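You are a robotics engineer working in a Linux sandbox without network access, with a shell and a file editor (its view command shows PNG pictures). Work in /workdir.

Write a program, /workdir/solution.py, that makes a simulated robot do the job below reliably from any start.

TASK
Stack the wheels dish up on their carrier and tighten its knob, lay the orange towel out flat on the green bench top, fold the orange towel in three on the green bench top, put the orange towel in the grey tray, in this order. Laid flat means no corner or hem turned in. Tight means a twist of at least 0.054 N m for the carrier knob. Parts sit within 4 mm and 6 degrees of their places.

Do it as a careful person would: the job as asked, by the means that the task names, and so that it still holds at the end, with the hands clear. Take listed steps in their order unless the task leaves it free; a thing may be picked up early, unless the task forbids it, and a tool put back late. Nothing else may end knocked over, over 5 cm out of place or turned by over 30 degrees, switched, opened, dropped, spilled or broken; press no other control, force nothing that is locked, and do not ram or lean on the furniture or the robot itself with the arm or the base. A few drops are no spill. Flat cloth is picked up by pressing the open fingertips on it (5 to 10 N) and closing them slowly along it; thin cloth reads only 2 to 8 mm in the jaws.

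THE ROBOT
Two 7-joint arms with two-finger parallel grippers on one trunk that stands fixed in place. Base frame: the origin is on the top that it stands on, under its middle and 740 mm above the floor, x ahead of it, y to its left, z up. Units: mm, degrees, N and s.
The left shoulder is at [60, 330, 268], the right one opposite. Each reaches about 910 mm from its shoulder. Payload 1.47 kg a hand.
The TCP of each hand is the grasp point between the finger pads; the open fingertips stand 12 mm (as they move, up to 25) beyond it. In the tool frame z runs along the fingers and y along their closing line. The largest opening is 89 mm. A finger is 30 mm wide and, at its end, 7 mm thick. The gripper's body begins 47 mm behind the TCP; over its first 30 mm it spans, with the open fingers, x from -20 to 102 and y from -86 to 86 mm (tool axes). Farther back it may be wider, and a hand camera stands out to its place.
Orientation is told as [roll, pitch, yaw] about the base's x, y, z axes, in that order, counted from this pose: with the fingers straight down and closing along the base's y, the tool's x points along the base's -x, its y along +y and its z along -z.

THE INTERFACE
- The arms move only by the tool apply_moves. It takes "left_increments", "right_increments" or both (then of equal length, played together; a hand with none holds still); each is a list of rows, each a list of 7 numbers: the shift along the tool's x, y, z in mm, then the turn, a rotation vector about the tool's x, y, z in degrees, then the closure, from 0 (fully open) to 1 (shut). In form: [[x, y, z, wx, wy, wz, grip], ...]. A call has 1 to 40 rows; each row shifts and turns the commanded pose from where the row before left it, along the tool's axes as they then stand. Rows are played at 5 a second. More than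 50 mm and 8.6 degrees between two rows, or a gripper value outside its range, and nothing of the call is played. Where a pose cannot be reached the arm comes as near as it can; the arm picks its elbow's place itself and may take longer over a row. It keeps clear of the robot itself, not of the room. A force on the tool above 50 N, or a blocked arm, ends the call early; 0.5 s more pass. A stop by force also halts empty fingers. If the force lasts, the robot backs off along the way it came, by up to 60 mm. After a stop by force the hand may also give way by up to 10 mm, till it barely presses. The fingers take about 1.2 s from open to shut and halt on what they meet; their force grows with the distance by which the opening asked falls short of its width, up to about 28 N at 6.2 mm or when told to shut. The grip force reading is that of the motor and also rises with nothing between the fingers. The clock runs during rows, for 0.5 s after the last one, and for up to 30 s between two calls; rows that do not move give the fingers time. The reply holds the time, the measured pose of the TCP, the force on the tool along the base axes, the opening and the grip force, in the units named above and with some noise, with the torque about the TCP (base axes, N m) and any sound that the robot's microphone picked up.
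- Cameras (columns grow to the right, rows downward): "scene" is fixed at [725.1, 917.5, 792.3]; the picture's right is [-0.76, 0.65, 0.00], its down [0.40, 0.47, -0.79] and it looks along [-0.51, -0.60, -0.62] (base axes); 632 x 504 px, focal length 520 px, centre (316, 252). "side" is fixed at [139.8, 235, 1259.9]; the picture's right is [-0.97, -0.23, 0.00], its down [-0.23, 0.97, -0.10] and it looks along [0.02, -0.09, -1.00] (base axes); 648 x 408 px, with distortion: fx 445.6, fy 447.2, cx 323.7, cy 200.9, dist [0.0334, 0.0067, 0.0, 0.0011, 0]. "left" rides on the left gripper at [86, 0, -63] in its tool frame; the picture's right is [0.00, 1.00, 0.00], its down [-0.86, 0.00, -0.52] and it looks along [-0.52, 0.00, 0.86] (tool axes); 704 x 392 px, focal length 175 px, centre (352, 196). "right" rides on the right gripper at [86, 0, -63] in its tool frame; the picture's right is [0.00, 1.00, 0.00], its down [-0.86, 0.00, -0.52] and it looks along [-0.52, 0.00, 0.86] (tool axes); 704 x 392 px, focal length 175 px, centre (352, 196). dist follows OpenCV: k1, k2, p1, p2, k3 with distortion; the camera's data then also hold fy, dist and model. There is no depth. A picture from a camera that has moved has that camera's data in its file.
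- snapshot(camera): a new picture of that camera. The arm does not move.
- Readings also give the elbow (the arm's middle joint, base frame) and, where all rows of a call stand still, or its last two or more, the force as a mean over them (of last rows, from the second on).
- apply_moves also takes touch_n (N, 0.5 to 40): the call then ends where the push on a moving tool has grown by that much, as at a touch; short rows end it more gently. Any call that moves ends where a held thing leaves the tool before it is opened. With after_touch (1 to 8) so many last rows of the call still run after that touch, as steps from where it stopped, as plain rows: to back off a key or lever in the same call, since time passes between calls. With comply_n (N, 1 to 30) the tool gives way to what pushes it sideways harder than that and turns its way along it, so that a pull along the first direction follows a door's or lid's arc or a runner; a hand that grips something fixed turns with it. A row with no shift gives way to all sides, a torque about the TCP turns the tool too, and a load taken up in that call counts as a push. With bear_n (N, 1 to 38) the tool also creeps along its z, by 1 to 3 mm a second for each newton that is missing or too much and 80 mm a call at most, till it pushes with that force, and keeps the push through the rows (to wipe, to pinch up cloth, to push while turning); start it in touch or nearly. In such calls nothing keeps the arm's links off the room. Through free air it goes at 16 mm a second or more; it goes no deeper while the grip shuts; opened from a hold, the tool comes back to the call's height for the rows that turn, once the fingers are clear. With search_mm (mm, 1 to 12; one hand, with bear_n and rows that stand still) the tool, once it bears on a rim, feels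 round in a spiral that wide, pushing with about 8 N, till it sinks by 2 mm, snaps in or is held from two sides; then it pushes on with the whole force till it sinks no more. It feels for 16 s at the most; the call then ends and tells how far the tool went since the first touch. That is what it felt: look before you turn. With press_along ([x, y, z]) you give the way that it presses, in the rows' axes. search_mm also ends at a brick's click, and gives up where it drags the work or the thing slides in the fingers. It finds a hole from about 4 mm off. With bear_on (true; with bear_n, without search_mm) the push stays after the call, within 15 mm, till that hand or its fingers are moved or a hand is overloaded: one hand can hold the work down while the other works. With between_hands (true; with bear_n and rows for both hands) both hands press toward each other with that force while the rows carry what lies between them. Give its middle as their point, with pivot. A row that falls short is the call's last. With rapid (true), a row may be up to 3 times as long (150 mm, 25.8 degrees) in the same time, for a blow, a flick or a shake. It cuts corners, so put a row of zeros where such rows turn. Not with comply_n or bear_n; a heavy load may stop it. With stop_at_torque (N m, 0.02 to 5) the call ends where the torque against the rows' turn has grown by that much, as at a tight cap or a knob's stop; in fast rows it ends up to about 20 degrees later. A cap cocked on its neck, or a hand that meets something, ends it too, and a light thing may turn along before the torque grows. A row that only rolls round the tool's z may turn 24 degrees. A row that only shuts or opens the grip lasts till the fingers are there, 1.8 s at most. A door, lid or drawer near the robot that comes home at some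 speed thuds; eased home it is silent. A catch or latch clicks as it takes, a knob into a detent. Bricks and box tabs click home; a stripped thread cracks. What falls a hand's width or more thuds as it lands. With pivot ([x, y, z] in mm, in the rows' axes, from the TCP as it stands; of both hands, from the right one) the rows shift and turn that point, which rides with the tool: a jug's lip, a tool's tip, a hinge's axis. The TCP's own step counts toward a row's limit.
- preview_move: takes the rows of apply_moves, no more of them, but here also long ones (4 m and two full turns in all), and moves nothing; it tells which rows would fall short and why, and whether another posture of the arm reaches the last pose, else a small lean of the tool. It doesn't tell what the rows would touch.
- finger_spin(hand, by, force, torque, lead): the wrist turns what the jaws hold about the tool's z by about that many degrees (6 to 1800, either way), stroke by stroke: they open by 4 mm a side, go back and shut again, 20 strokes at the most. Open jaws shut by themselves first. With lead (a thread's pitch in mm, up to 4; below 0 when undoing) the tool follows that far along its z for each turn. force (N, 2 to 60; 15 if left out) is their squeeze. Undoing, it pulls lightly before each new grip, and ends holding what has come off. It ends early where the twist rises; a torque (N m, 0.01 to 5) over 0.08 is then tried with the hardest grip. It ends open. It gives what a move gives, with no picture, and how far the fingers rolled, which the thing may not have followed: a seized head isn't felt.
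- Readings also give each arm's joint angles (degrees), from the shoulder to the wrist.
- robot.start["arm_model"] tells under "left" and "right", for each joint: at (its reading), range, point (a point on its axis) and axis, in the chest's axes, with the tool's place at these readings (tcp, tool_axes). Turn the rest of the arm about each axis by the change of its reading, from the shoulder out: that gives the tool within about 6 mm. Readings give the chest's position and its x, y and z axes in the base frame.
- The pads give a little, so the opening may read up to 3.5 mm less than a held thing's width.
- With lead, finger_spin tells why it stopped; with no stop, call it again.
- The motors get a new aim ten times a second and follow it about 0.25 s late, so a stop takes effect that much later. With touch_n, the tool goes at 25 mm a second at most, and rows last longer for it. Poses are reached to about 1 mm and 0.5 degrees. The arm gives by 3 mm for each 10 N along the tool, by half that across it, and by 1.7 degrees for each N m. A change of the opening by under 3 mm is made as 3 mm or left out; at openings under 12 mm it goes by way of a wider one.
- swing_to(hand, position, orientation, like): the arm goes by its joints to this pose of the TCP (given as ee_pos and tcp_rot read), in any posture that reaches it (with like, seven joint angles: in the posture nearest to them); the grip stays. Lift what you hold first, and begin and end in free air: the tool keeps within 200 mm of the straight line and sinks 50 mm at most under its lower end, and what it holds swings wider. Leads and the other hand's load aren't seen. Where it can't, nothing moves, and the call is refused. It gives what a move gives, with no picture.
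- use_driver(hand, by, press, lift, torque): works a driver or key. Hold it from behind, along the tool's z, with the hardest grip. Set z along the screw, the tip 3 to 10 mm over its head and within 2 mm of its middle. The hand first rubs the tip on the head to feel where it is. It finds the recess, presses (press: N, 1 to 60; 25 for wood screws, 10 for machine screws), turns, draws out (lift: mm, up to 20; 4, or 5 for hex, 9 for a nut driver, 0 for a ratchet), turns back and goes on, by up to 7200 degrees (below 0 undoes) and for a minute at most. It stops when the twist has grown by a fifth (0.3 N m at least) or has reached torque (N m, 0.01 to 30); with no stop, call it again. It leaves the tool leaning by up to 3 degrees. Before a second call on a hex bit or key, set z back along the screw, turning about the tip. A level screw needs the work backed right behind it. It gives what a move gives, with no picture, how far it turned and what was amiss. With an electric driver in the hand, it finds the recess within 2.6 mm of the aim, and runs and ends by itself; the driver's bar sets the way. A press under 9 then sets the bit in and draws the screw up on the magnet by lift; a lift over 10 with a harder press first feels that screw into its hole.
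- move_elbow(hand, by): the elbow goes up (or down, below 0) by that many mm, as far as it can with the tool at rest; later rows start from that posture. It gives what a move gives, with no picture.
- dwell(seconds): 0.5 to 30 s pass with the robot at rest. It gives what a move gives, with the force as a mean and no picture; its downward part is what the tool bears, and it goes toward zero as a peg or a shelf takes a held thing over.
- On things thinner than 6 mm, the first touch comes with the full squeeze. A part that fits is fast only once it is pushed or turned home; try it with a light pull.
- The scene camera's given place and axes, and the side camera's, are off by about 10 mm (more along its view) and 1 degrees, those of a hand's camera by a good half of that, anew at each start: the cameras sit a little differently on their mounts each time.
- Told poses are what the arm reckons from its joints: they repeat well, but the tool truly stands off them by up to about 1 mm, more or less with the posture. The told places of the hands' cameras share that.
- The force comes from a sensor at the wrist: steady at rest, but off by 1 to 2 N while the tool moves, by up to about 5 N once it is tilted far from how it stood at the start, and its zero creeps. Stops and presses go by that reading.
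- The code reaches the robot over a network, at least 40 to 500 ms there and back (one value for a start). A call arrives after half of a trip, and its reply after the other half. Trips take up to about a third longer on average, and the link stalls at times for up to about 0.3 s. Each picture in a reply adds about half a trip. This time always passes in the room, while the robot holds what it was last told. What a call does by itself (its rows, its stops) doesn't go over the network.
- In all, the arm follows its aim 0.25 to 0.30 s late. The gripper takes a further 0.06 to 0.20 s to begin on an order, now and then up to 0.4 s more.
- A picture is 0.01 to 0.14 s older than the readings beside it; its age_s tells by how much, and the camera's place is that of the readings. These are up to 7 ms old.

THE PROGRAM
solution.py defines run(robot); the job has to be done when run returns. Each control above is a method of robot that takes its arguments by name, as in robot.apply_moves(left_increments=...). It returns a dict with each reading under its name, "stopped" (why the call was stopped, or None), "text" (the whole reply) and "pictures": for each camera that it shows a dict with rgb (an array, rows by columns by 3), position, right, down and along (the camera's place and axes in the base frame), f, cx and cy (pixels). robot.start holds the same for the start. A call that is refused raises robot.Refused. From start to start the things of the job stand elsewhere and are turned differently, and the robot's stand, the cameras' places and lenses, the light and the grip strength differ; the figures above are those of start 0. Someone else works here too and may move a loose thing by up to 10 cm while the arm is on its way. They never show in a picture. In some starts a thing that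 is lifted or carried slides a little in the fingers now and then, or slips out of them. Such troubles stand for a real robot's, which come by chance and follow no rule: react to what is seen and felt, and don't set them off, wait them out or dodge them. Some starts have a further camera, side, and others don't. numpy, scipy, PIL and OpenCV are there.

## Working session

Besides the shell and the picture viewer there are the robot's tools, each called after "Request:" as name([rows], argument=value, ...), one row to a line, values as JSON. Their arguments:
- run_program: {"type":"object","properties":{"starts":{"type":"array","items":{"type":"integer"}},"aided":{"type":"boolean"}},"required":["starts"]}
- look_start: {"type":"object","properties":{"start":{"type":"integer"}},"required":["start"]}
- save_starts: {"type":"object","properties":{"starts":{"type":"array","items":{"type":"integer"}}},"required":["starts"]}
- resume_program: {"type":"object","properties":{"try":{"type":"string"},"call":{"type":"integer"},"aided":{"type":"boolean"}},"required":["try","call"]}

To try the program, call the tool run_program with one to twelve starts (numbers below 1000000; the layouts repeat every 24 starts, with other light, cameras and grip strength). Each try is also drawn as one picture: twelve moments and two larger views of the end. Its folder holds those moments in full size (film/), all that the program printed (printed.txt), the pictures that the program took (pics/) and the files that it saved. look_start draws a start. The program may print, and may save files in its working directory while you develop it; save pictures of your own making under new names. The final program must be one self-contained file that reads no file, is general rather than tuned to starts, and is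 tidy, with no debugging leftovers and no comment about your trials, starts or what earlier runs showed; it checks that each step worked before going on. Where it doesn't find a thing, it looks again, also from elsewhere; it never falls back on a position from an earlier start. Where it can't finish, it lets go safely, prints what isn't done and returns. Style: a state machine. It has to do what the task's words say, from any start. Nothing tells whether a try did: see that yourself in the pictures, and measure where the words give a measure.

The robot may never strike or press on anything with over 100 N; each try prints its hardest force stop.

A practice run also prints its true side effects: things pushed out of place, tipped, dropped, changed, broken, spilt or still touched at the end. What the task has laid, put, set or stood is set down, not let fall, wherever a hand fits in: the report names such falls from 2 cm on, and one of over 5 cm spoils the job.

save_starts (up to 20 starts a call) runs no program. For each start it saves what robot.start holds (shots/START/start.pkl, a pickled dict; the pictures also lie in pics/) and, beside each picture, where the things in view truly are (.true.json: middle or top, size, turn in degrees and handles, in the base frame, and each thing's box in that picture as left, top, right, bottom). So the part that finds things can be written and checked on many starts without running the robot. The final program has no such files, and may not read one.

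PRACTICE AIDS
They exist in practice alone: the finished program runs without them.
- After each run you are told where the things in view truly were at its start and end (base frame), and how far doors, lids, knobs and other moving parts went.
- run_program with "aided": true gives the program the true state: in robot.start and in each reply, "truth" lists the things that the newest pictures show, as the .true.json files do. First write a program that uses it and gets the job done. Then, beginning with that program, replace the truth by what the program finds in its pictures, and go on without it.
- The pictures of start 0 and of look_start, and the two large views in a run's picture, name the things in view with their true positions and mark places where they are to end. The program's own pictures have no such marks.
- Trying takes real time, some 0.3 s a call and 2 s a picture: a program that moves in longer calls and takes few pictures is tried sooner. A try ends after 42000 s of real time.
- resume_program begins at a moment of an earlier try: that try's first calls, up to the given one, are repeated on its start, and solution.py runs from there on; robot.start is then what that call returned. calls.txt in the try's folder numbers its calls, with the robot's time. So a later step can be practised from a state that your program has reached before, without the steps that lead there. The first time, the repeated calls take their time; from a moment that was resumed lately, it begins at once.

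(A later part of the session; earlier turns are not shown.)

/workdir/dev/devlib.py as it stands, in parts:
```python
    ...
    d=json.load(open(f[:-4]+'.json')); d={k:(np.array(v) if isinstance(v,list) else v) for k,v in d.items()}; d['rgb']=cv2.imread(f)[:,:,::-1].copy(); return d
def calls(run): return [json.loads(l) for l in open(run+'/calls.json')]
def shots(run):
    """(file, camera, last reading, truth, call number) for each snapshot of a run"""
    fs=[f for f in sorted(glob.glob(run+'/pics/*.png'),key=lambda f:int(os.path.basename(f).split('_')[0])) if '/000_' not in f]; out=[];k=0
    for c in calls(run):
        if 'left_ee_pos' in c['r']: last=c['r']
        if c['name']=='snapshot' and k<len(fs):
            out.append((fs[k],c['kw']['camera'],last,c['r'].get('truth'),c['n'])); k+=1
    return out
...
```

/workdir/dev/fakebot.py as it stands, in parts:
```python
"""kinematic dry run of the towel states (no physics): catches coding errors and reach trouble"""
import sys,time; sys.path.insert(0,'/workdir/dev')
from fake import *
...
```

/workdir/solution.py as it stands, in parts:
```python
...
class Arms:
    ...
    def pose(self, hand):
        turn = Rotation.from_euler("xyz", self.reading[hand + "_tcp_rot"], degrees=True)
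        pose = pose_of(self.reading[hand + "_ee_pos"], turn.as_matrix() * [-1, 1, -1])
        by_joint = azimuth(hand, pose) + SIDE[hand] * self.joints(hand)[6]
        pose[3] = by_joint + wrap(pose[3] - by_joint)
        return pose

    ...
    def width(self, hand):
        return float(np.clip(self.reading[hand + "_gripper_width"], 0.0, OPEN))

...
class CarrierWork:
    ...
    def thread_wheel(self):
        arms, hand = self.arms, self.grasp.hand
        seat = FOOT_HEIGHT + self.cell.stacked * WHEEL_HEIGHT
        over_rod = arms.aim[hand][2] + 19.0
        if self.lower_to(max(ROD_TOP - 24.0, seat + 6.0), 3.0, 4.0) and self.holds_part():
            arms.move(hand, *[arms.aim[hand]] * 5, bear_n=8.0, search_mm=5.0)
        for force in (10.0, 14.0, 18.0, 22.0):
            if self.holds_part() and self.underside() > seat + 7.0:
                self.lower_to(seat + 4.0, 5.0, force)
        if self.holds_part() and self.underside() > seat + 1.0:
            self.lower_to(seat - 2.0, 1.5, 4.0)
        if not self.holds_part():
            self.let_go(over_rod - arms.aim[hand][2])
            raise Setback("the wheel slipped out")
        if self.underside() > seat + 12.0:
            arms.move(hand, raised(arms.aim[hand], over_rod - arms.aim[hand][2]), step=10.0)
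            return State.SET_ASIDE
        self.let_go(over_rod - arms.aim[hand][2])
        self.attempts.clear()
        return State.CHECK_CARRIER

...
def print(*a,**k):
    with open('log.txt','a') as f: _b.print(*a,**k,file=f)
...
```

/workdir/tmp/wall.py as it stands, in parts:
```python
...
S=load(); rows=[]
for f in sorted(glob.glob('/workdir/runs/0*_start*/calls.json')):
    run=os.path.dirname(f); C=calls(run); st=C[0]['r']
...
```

View /workdir/tmp/b.png

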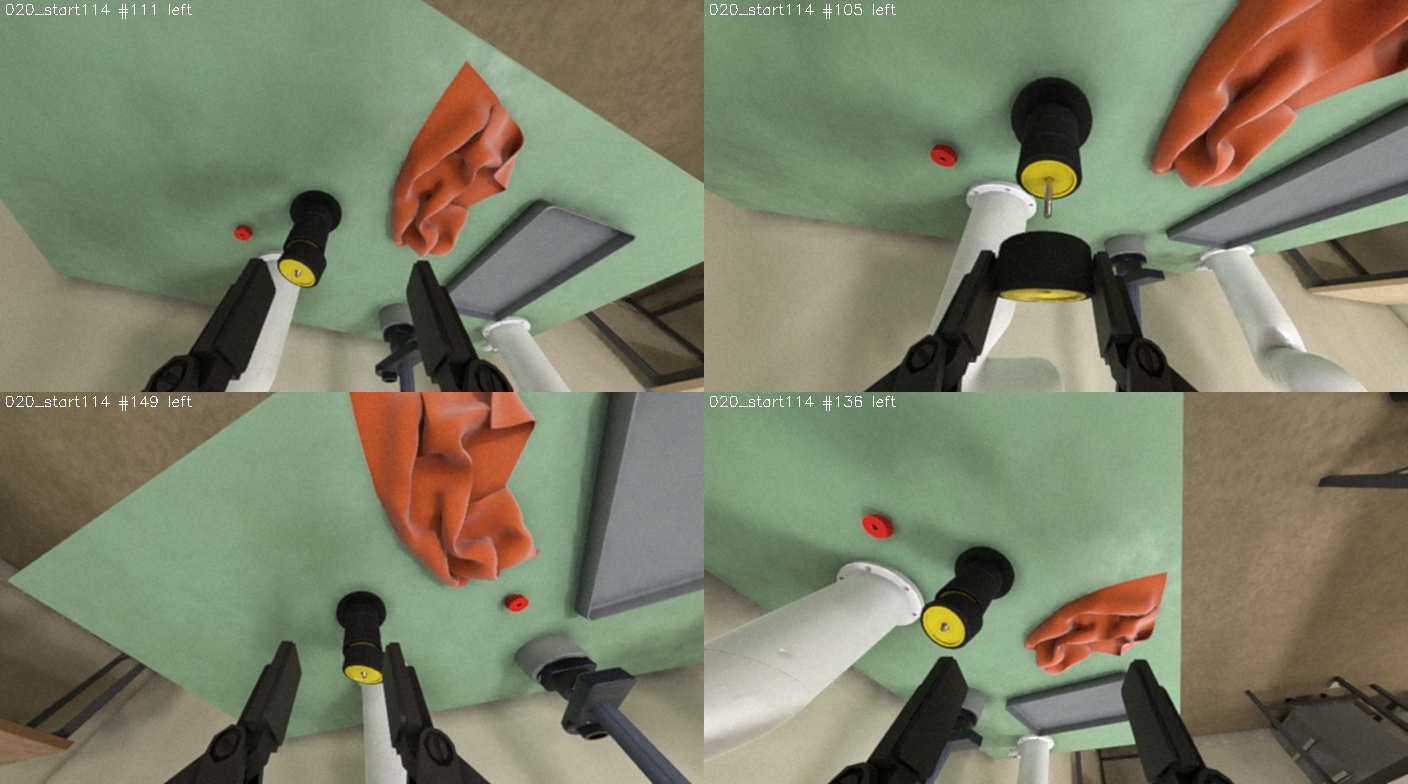

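```bash
cd /workdir; grep -l "press_along" runs/*/solution.py dev/*.py tmp/*/*.py 2>/dev/null | sed 's/_start.*//' | sort | uniq -c; grep -h "press_along" runs/*/solution.py | sort | uniq -c; python3 - <<'E'
import sys; sys.path.insert(0,'/workdir/dev')
from devlib import *
n=0
for run in sorted(glob.glob('/workdir/runs/0*')):
    if not os.path.exists(run+'/calls.json') or int(run.split('/')[-1][:3])<16: continue
    prev=None
    for c in calls(run):
        r=c['r']
        if 'search_mm' in c['kw']:
            h='left' if 'left_increments' in c['kw'] else 'right'
            print(run[-12:],c['n'],'tilt',np.round(r[h+'_tcp_rot'][:2]),'z0',prev[h+'_ee_pos'][2],'d',np.round(np.subtract(r[h+'_ee_pos'],prev[h+'_ee_pos']),1),'dw',round(r[h+'_gripper_width']-prev[h+'_gripper_width'],1),'t',round(r['clock']-prev['clock']),r['text'].split('first touch:')[-1][:24].strip() if 'first touch' in r['text'] else '',(r['stopped'] or '')[28:70])
        if 'left_ee_pos' in r: prev=r
E
```

```text
016_start100 64 tilt [ -0. -16.] z0 141.0 d [ -2.5  -3.  -49.5] dw 0.0 t 9 [-2.6, -2.9, -49.4]
che 
016_start100 106 tilt [  0. -16.] z0 142.3 d [ -3.8  -2.  -50.5] dw 0.0 t 10 [-3.9, -2.1, -50.6]
che 
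016_start113 81 tilt [  0. -10.] z0 137.4 d [ -7.8   4.  -39.6] dw 0.0 t 9 [-3.3, 1.9, -1.6]
chest : the force on the tool passed its limit a
016_start113 100 tilt [ -0. -21.] z0 137.6 d [ -3.5  -1.6 -15.5] dw -1.1 t 13 [0.5, 0.3, -3.1]
chest : the force on the tool passed its limit a
016_start114 110 tilt [  0. -20.] z0 135.2 d [ -2.3  -0.3 -59.7] dw -0.7 t 11 [-0.4, 1.0, -48.9]
ches 
016_start114 128 tilt [ -1. -22.] z0 152.6 d [ -0.3  -3.1 -10.4] dw 0.0 t 18 [2.4, -2.1, 0.9]
chest 
016_start114 145 tilt [  0. -22.] z0 135.9 d [ -1.8   0.7 -12.6] dw 0.0 t 4 [-2.1, 0.9, -12.5]
ches : it sank and bears again, or is held from
/016_start96 40 tilt [ -0. -22.] z0 136.1 d [  1.1   2.7 -11.6] dw 0.0 t 3 [0.3, 2.1, -10.9]
chest : it sank and bears again, or is held from
/016_start96 64 tilt [  0. -21.] z0 137.5 d [ -3.   -1.1 -61.3] dw 0.0 t 11 [-0.1, 1.1, -49.2]
ches 
/016_start97 90 tilt [  0. -11.] z0 137.2 d [ -1.4   1.3 -14.3] dw 0.0 t 3 [-1.3, 1.4, -14.5]
ches : it sank and bears again, or is held from
/016_start99 43 tilt [  0. -22.] z0 136.2 d [ -0.8   0.2 -11.2] dw 0.0 t 5 [-0.7, -0.2, -11.6]
che ): it sank and bears again, or is held fro
/016_start99 99 tilt [-2.  1.] z0 137.7 d [  2.7  -5.4 -39.7] dw -0.5 t 20 [2.9, -6.0, 0.3]
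chest ): it sank and bears again, or is held fro
017_start100 87 tilt [  0. -22.] z0 137.1 d [ -2.6   4.  -15.5] dw 0.4 t 5 [-0.6, 1.8, -3.9]
chest : the force on the tool passed its limit a
017_start102 40 tilt [ -1. -19.] z0 144.3 d [  2.6   5.6 -54.2] dw -0.7 t 17 [2.4, 5.7, -54.4]
chest 
017_start102 64 tilt [ -0. -21.] z0 136.1 d [  1.9   1.7 -62.4] dw 0.0 t 10 [0.0, -0.2, -50.9]
ches 
017_start107 39 tilt [  0. -22.] z0 134.6 d [  4.8   3.6 -55. ] dw 0.0 t 15 [2.3, 1.9, -45.5]
chest 
017_start107 80 tilt [  0. -20.] z0 138.5 d [ -2.9  -2.2 -63.5] dw 0.0 t 12 [-0.5, 0.6, -50.5]
ches 
017_start113 128 tilt [ -0. -10.] z0 138.2 d [ -2.8   0.7 -41.6] dw 0.0 t 7 [-2.2, 0.4, -40.2]
ches : it sank and bears again, or is held from
017_start113 149 tilt [  0. -21.] z0 135.8 d [-11.4   2.  -10.8] dw 0.0 t 18 [-8.8, 4.1, 0.0]
chest 
017_start115 57 tilt [ -0. -21.] z0 137.0 d [  2.6   1.3 -61.5] dw 0.0 t 11 [-0.9, 1.1, -50.4]
ches 
017_start115 112 tilt [-0. -0.] z0 143.4 d [ -0.9   0.8 -46.2] dw 0.0 t 7 [-0.8, 0.9, -45.9]
ches : it sank and bears again, or is held from
017_start115 130 tilt [  0. -22.] z0 136.4 d [ -2.5   0.9 -12.6] dw 0.0 t 4 [-2.0, 0.1, -11.7]
ches ): it sank and bears again, or is held fro
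s/017_start7 77 tilt [  0. -21.] z0 135.5 d [  1.    2.7 -60.1] dw 0.0 t 12 [-0.1, -0.1, -49.7]
che 
/017_start98 38 tilt [ -0. -22.] z0 135.6 d [  0.    1.1 -11.6] dw 0.0 t 4 [-0.5, 1.3, -12.2]
ches : it sank and bears again, or is held from
018_start100 106 tilt [-0.  0.] z0 156.5 d [-4.6  2.8 -4. ] dw -0.4 t 17 [-4.6, 2.5, -3.9]
chest 
019_start101 81 tilt [  0. -21.] z0 135.6 d [ -2.1  -1.3 -59.6] dw 0.0 t 10 [0.1, 0.7, -49.1]
chest 
019_start101 100 tilt [  0. -20.] z0 136.0 d [  0.4   3.4 -61. ] dw 0.0 t 12 [-0.4, -0.3, -49.9]
che 
019_start101 117 tilt [  0. -11.] z0 138.1 d [ -2.1   0.3 -40.1] dw 0.0 t 6 [-2.0, 0.0, -39.6]
ches : it sank and bears again, or is held from
019_start102 122 tilt [ 0. -0.] z0 138.8 d [ -0.9  -1.6 -40.4] dw -0.3 t 5 [-1.3, -1.6, -40.4]
che ): it sank and bears again, or is held fro
019_start108 82 tilt [ -1. -18.] z0 136.5 d [ -2.1  -1.4 -65. ] dw 0.0 t 11 [-0.4, -0.2, -53.3]
che 
019_start110 80 tilt [ -1. -20.] z0 136.0 d [ -2.1  -1.3 -60. ] dw 0.0 t 12 [0.1, 1.8, -49.4]
chest 
019_start110 116 tilt [-0. -0.] z0 137.0 d [ -0.8   1.9 -40.3] dw 0.0 t 5 [-0.8, 2.1, -40.6]
ches : it sank and bears again, or is held from
019_start111 99 tilt [ -1. -18.] z0 137.2 d [  2.9  -1.  -65.5] dw 0.0 t 11 [2.3, 0.2, -53.8]
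chest 
019_start111 133 tilt [  0. -22.] z0 134.9 d [ -2.3   5.4 -13.1] dw -0.3 t 18 [-0.4, 5.0, -2.1]
chest 
019_start115 79 tilt [ -0. -19.] z0 135.9 d [ -1.   -1.9 -61.7] dw 0.0 t 12 [0.0, 0.9, -51.1]
chest 
019_start115 134 tilt [-0. -0.] z0 137.8 d [ -1.6   0.6 -40.2] dw 0.0 t 5 [-1.7, 0.7, -40.3]
ches : it sank and bears again, or is held from
019_start115 152 tilt [  0. -22.] z0 141.4 d [ -2.5  -0.5 -13.4] dw 0.0 t 4 [-2.8, -1.6, -13.5]
che ): it sank and bears again, or is held fro
/019_start96 102 tilt [  0. -21.] z0 136.1 d [ -2.8   1.1 -61.5] dw 0.0 t 11 [0.3, 0.7, -49.5]
chest 
/019_start97 83 tilt [ -0. -20.] z0 137.6 d [ -3.4   0.9 -61. ] dw 0.0 t 12 [0.0, -0.1, -48.5]
ches 
/019_start97 102 tilt [  0. -21.] z0 136.5 d [ -2.6  -1.  -60.8] dw 0.0 t 11 [-0.1, -0.3, -49.1]
che 
/019_start97 139 tilt [ 0. -0.] z0 138.2 d [ -1.   -1.8 -15.2] dw 0.0 t 3 [-1.4, -2.1, -15.4]
che ): it sank and bears again, or is held fro
020_start110 40 tilt [  0. -21.] z0 134.4 d [  1.1   1.7 -60.9] dw 0.0 t 10 [-0.3, 0.1, -49.5]
ches 
020_start112 95 tilt [ -0. -22.] z0 135.7 d [-10.7  -0.7 -10.7] dw 0.0 t 18 [-7.9, -0.5, 1.0]
chest 
020_start114 58 tilt [ -0. -20.] z0 136.0 d [ -2.3  -1.3 -61.6] dw 0.0 t 11 [0.1, 0.8, -50.4]
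chest 
020_start114 93 tilt [  0. -21.] z0 134.6 d [ -2.3  -0.5 -39.9] dw 0.0 t 9 [-0.4, 0.7, -28.9]
ches : it sank and bears again, or is held from
020_start114 108 tilt [  0. -22.] z0 137.6 d [ -7.1  -3.4 -20.8] dw 3.3 t 6 [-4.0, -2.4, -8.2]
ches : it sank and bears again, or is held from
020_start115 141 tilt [ -0. -22.] z0 137.1 d [ -2.3   0.4 -12. ] dw 0.0 t 4 [-2.1, -0.1, -11.7]
che ): it sank and bears again, or is held fro
020_start121 88 tilt [  1. -11.] z0 137.2 d [  0.    5.3 -13.5] dw 0.0 t 18 [1.1, 4.0, 0.5]
chest p 
020_start124 54 tilt [ -0. -21.] z0 135.7 d [ -2.1   1.3 -59.9] dw 0.0 t 10 [-0.3, 0.2, -48.4]
ches 
020_start124 88 tilt [ 0. -0.] z0 138.2 d [ -1.3   0.8 -14.4] dw 0.0 t 3 [-1.4, 1.1, -14.5]
ches : it sank and bears again, or is held from
```

```bash
cd /workdir; cat dev/tops.py | head -40; cat dev/story.py | head -30; cat dev/pinch.py | head -30
```

```text
"""rectified top views of the towel at each CHECK, one row a run: tops.py RUN [starts...]"""
import sys,re; sys.path.insert(0,'/workdir/dev')
from devlib import *
S=load(); rows=[]; R=int(os.environ.get('R',215)); K=float(os.environ.get('K',1.5)); N=int(os.environ.get('N',6)); F=int(os.environ.get('F',0))
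runs=[f'/workdir/runs/{sys.argv[1]}_start{s}' for s in sys.argv[2:]] or sorted(glob.glob(f'/workdir/runs/{sys.argv[1]}*'))
for run in runs:
    L=open(run+'/log.txt').read().split('\n'); marks=[]; SH=shots(run); ims=[]
    for i,l in enumerate(L):
        if l.startswith('DEV outline'):
            nx=next((int(m.split()[2]) for m in L[i:] if re.match(r'DEV [A-Z_]+ \d',m)),10**6); v=[float(x) for x in re.findall(r'-?\d+\.?',l)]
            seg=[]
            for m in L[i+1:]:
                if m.startswith('DEV outline'): break
                seg.append(m)
            pin=next((m for m in seg if m.startswith('DEV pinch')),''); marks.append((nx,np.array(v[:2]),[[float(x) for x in a.split(',')] for a in re.findall(r'array\(\[(.*?)\]',pin)]))
    for nx,c,pins in marks[F:][:N]:
        f,cam,last,tr,n=[s for s in SH if s[4]<=nx and s[1]!='scene'][-1]; v=S.View(pic(f)); g=S.level_grid(c-R,c+R,K,2.0)
        im=np.dstack([v.sample(v.picture['rgb'][...,k],g,0) for k in (2,1,0)]).astype(np.uint8); im=np.ascontiguousarray(im.transpose(1,0,2)[::-1,::-1])
        P=lambda p:(int((R-(p[1]-c[1]))/K),int((R-(p[0]-c[0]))/K)); t=[x for x in tr or [] if x['name']=='orange towel']
        for p in pins: d=17*S.compass(p[3]+90); cv2.line(im,P(p[:2]+d),P(p[:2]-d),(255,255,255))
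        if t:
            for k,p in enumerate(t[0]['own_corners']): cv2.putText(im,str(k),(P(p)[0]-3,P(p)[1]+3),0,.35,(0,0,0))
        cv2.putText(im,run.split('start')[1]+f' #{n}'+(f" {t[0]['lies_open']} z{t[0]['top_z']:.0f}" if t else ''),(4,14),0,.5,(255,255,255)); ims.append(im)
    if ims: rows+=ims+([] if os.environ.get('C') else [ims[0]*0]*(N-len(ims)))
cv2.imwrite('/workdir/tmp/a.png',grid(rows,int(os.environ.get('C',N))))
"""one line per towel op, with the truth at the next look: story.py RUN starts"""
import sys,re; sys.path.insert(0,'/workdir/dev')
from devlib import *
def nums(s): return ' '.join(str(round(float(x))) for x in re.findall(r'-?\d+\.?\d*',s))
for s in sys.argv[2:]:
    run=f'/workdir/runs/{sys.argv[1]}_start{s}'; C=calls(run); TR={c['n']:t for c in C if c['name']=='snapshot' for t in c['r'].get('truth') or [] if t['name']=='orange towel'}
    L=open(run+'/log.txt').read().splitlines(); marks=[(i,m[1],int(m[2]),float(m[3])) for i,l in enumerate(L) for m in [re.match(r'DEV ([A-Z_]+) (\d+) ([\d.]+)',l)] if m]+[(len(L),'END',10**6,0)]
    print('\n==',s,end=''); on=False
    for (i,name,n,t),(j,_,n2,_) in zip(marks,marks[1:]):
        on|='TOWEL' in name; body=L[i+1:j]
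        if not on:
            for l in body:
                if not l.startswith('DEV'): print('\n  !!',n,l[:110],end='')
            continue
        if name.startswith('CHECK'):
            k=[k for k in TR if n<k<=n2]
            if k: T=TR[k[-1]]; c=np.array(T['own_corners'])[:,:2]; print(f" => #{k[0]} {T['lies_open']} z{T['top_z']:.0f}",nums(str(np.linalg.norm(c-np.roll(c,-1,0),axis=1))),end='')
        elif name not in('LAY_TOWEL','SURVEY','FREE_HANDS'): print(f'\n {name[:4]}#{n} t{t:.0f}',end='')
        last=[l for l in body if l.startswith('DEV outline')][-1:]
        for l in body:
            w=l.split()
            if not l.startswith('DEV'): print(' !!',l[:70],end='')
            elif l in last: print(' |',' '.join(nums(l).split()[3:6]),end='')
            elif w[1]=='flat': print(' |',' '.join(nums(l).split()[:6]),end='')
            elif w[1]=='site': print(' span',nums(l).split()[3],end='')
            elif w[1] in('side','drag','fold'): print('',*w[2:],end='')
            elif w[1]=='widths' and (name[0]!='L' or min(eval(l[11:]))<1.2): print(' w',np.round(eval(l[11:]),1),end='')
            elif w[2:3]==['moved']: print(' MOVED',w[1],end='')
print()
"""width/finger force of each hand over each holding period"""
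import sys; sys.path.insert(0,'/workdir/dev')
from devlib import *
for s in sys.argv[2:]:
    run=f'/workdir/runs/{sys.argv[1]}_start{s}'; o=''
    for c in calls(run):
        r=c['r']; kw=c['kw']; hs=[h for h in ('left','right') if h+'_increments' in kw]
        if not hs: continue
        if kw[hs[0]+'_increments'][-1][6]==1.0 and r[hs[0]+'_gripper_width']<22:
            o+=(f'{s}#{c["n"]}' if not o else '')+' |'+','.join(f"{r[h+'_gripper_width']:.1f}/{r[h+'_finger_force']:.0f}" for h in hs)+('!'+r['stopped'].split('): ')[-1][4:9] if r['stopped'] else '')
        elif o: print(o[:170]); o=''
```

```bash
cd /workdir; N=12 C=6 python3 dev/tops.py 020 104 108; python3 dev/story.py 020 104 108
```

```text
== 104
  !! 54 BRING_OVER_ROD: stopped in row 11 (left hand): the held thing left the tool; the commanded pose is now the mea => #177 0.43 z61 96 246 153 160 | 275 200 41
 LIFT#177 t374 span 170 same 0 => #205 0.83 z24 229 299 154 350 | 348 240 80
 LIFT#205 t437 span 219 same 180 => #217 0.82 z18 230 266 168 342 | 344 240 80
 LIFT#217 t481 span 178 same 0 => #235 0.83 z18 231 315 155 345 | 345 241 81
 LIFT#235 t528 span 208 same 180 => #249 0.81 z17 223 291 157 318 | 336 243 80
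 LIFT#249 t579 span 172 same 0 => #269 0.8 z18 234 301 146 306 | 332 250 79
 LIFT#269 t626 span 176 same 0 => #282 0.8 z20 236 303 137 295 | 338 250 80
 LIFT#282 t670 span 181 same 0 => #297 0.81 z20 235 306 136 295 | 341 248 80
 LIFT#297 t713 span 0 same 0 => #307 0.5 z36 117 276 66 305 | 368 162 50
 LIFT#307 t744 span 287 same 0 => #323 0.82 z25 238 318 127 329 | 342 245 80
 LIFT#323 t795 span 204 same 180 => #337 0.91 z22 237 345 158 330 | 357 252 89 | 346 327 34
 SMOO#341 t846 534 45.0 -3 => #360 0.94 z22 252 349 162 338 | 357 255 92 | 335 349 32
 SMOO#364 t882 716 45.0 0 !! Not done: lay the towel out flat, fold the towel in three, put the tow
== 108
  !! 193 CHECK_CARRIER: no loose wheel is in view
  !! 208 CHECK_CARRIER: the knob is not in view => #236 0.43 z49 74 264 194 206 | 262 220 42
 LIFT#236 t422 span 187 same -65 => #257 0.66 z35 142 273 236 318 | 320 241 63
 LIFT#257 t483 span 154 same 115 => #270 0.75 z16 133 344 160 334 | 354 209 73
 LIFT#270 t534 span 181 same -65 => #285 0.77 z20 129 342 164 342 | 358 208 74
 LIFT#285 t579 span 162 same 115 => #297 0.76 z16 129 352 158 347 | 358 204 73
 LIFT#297 t626 span 184 same -65 => #308 0.77 z31 127 342 174 346 | 367 208 74
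 LIFT#308 t674 span 165 same 115 => #320 0.72 z26 132 350 115 345 | 366 189 70
 LIFT#320 t720 span 127 same -65 => #335 0.73 z19 132 329 113 337 | 352 192 71
 LIFT#335 t770 span 172 same 115 => #348 0.71 z28 142 323 106 336 | 344 194 69
 LIFT#348 t818 span 0 same 295 => #359 0.43 z33 109 243 64 309 | 378 164 43
 LIFT#359 t853 span 263 same 0 => #380 0.73 z32 181 313 118 289 | 352 220 72 !! Not done: lay the towel out flat, fold the towel in three, put the tow
```

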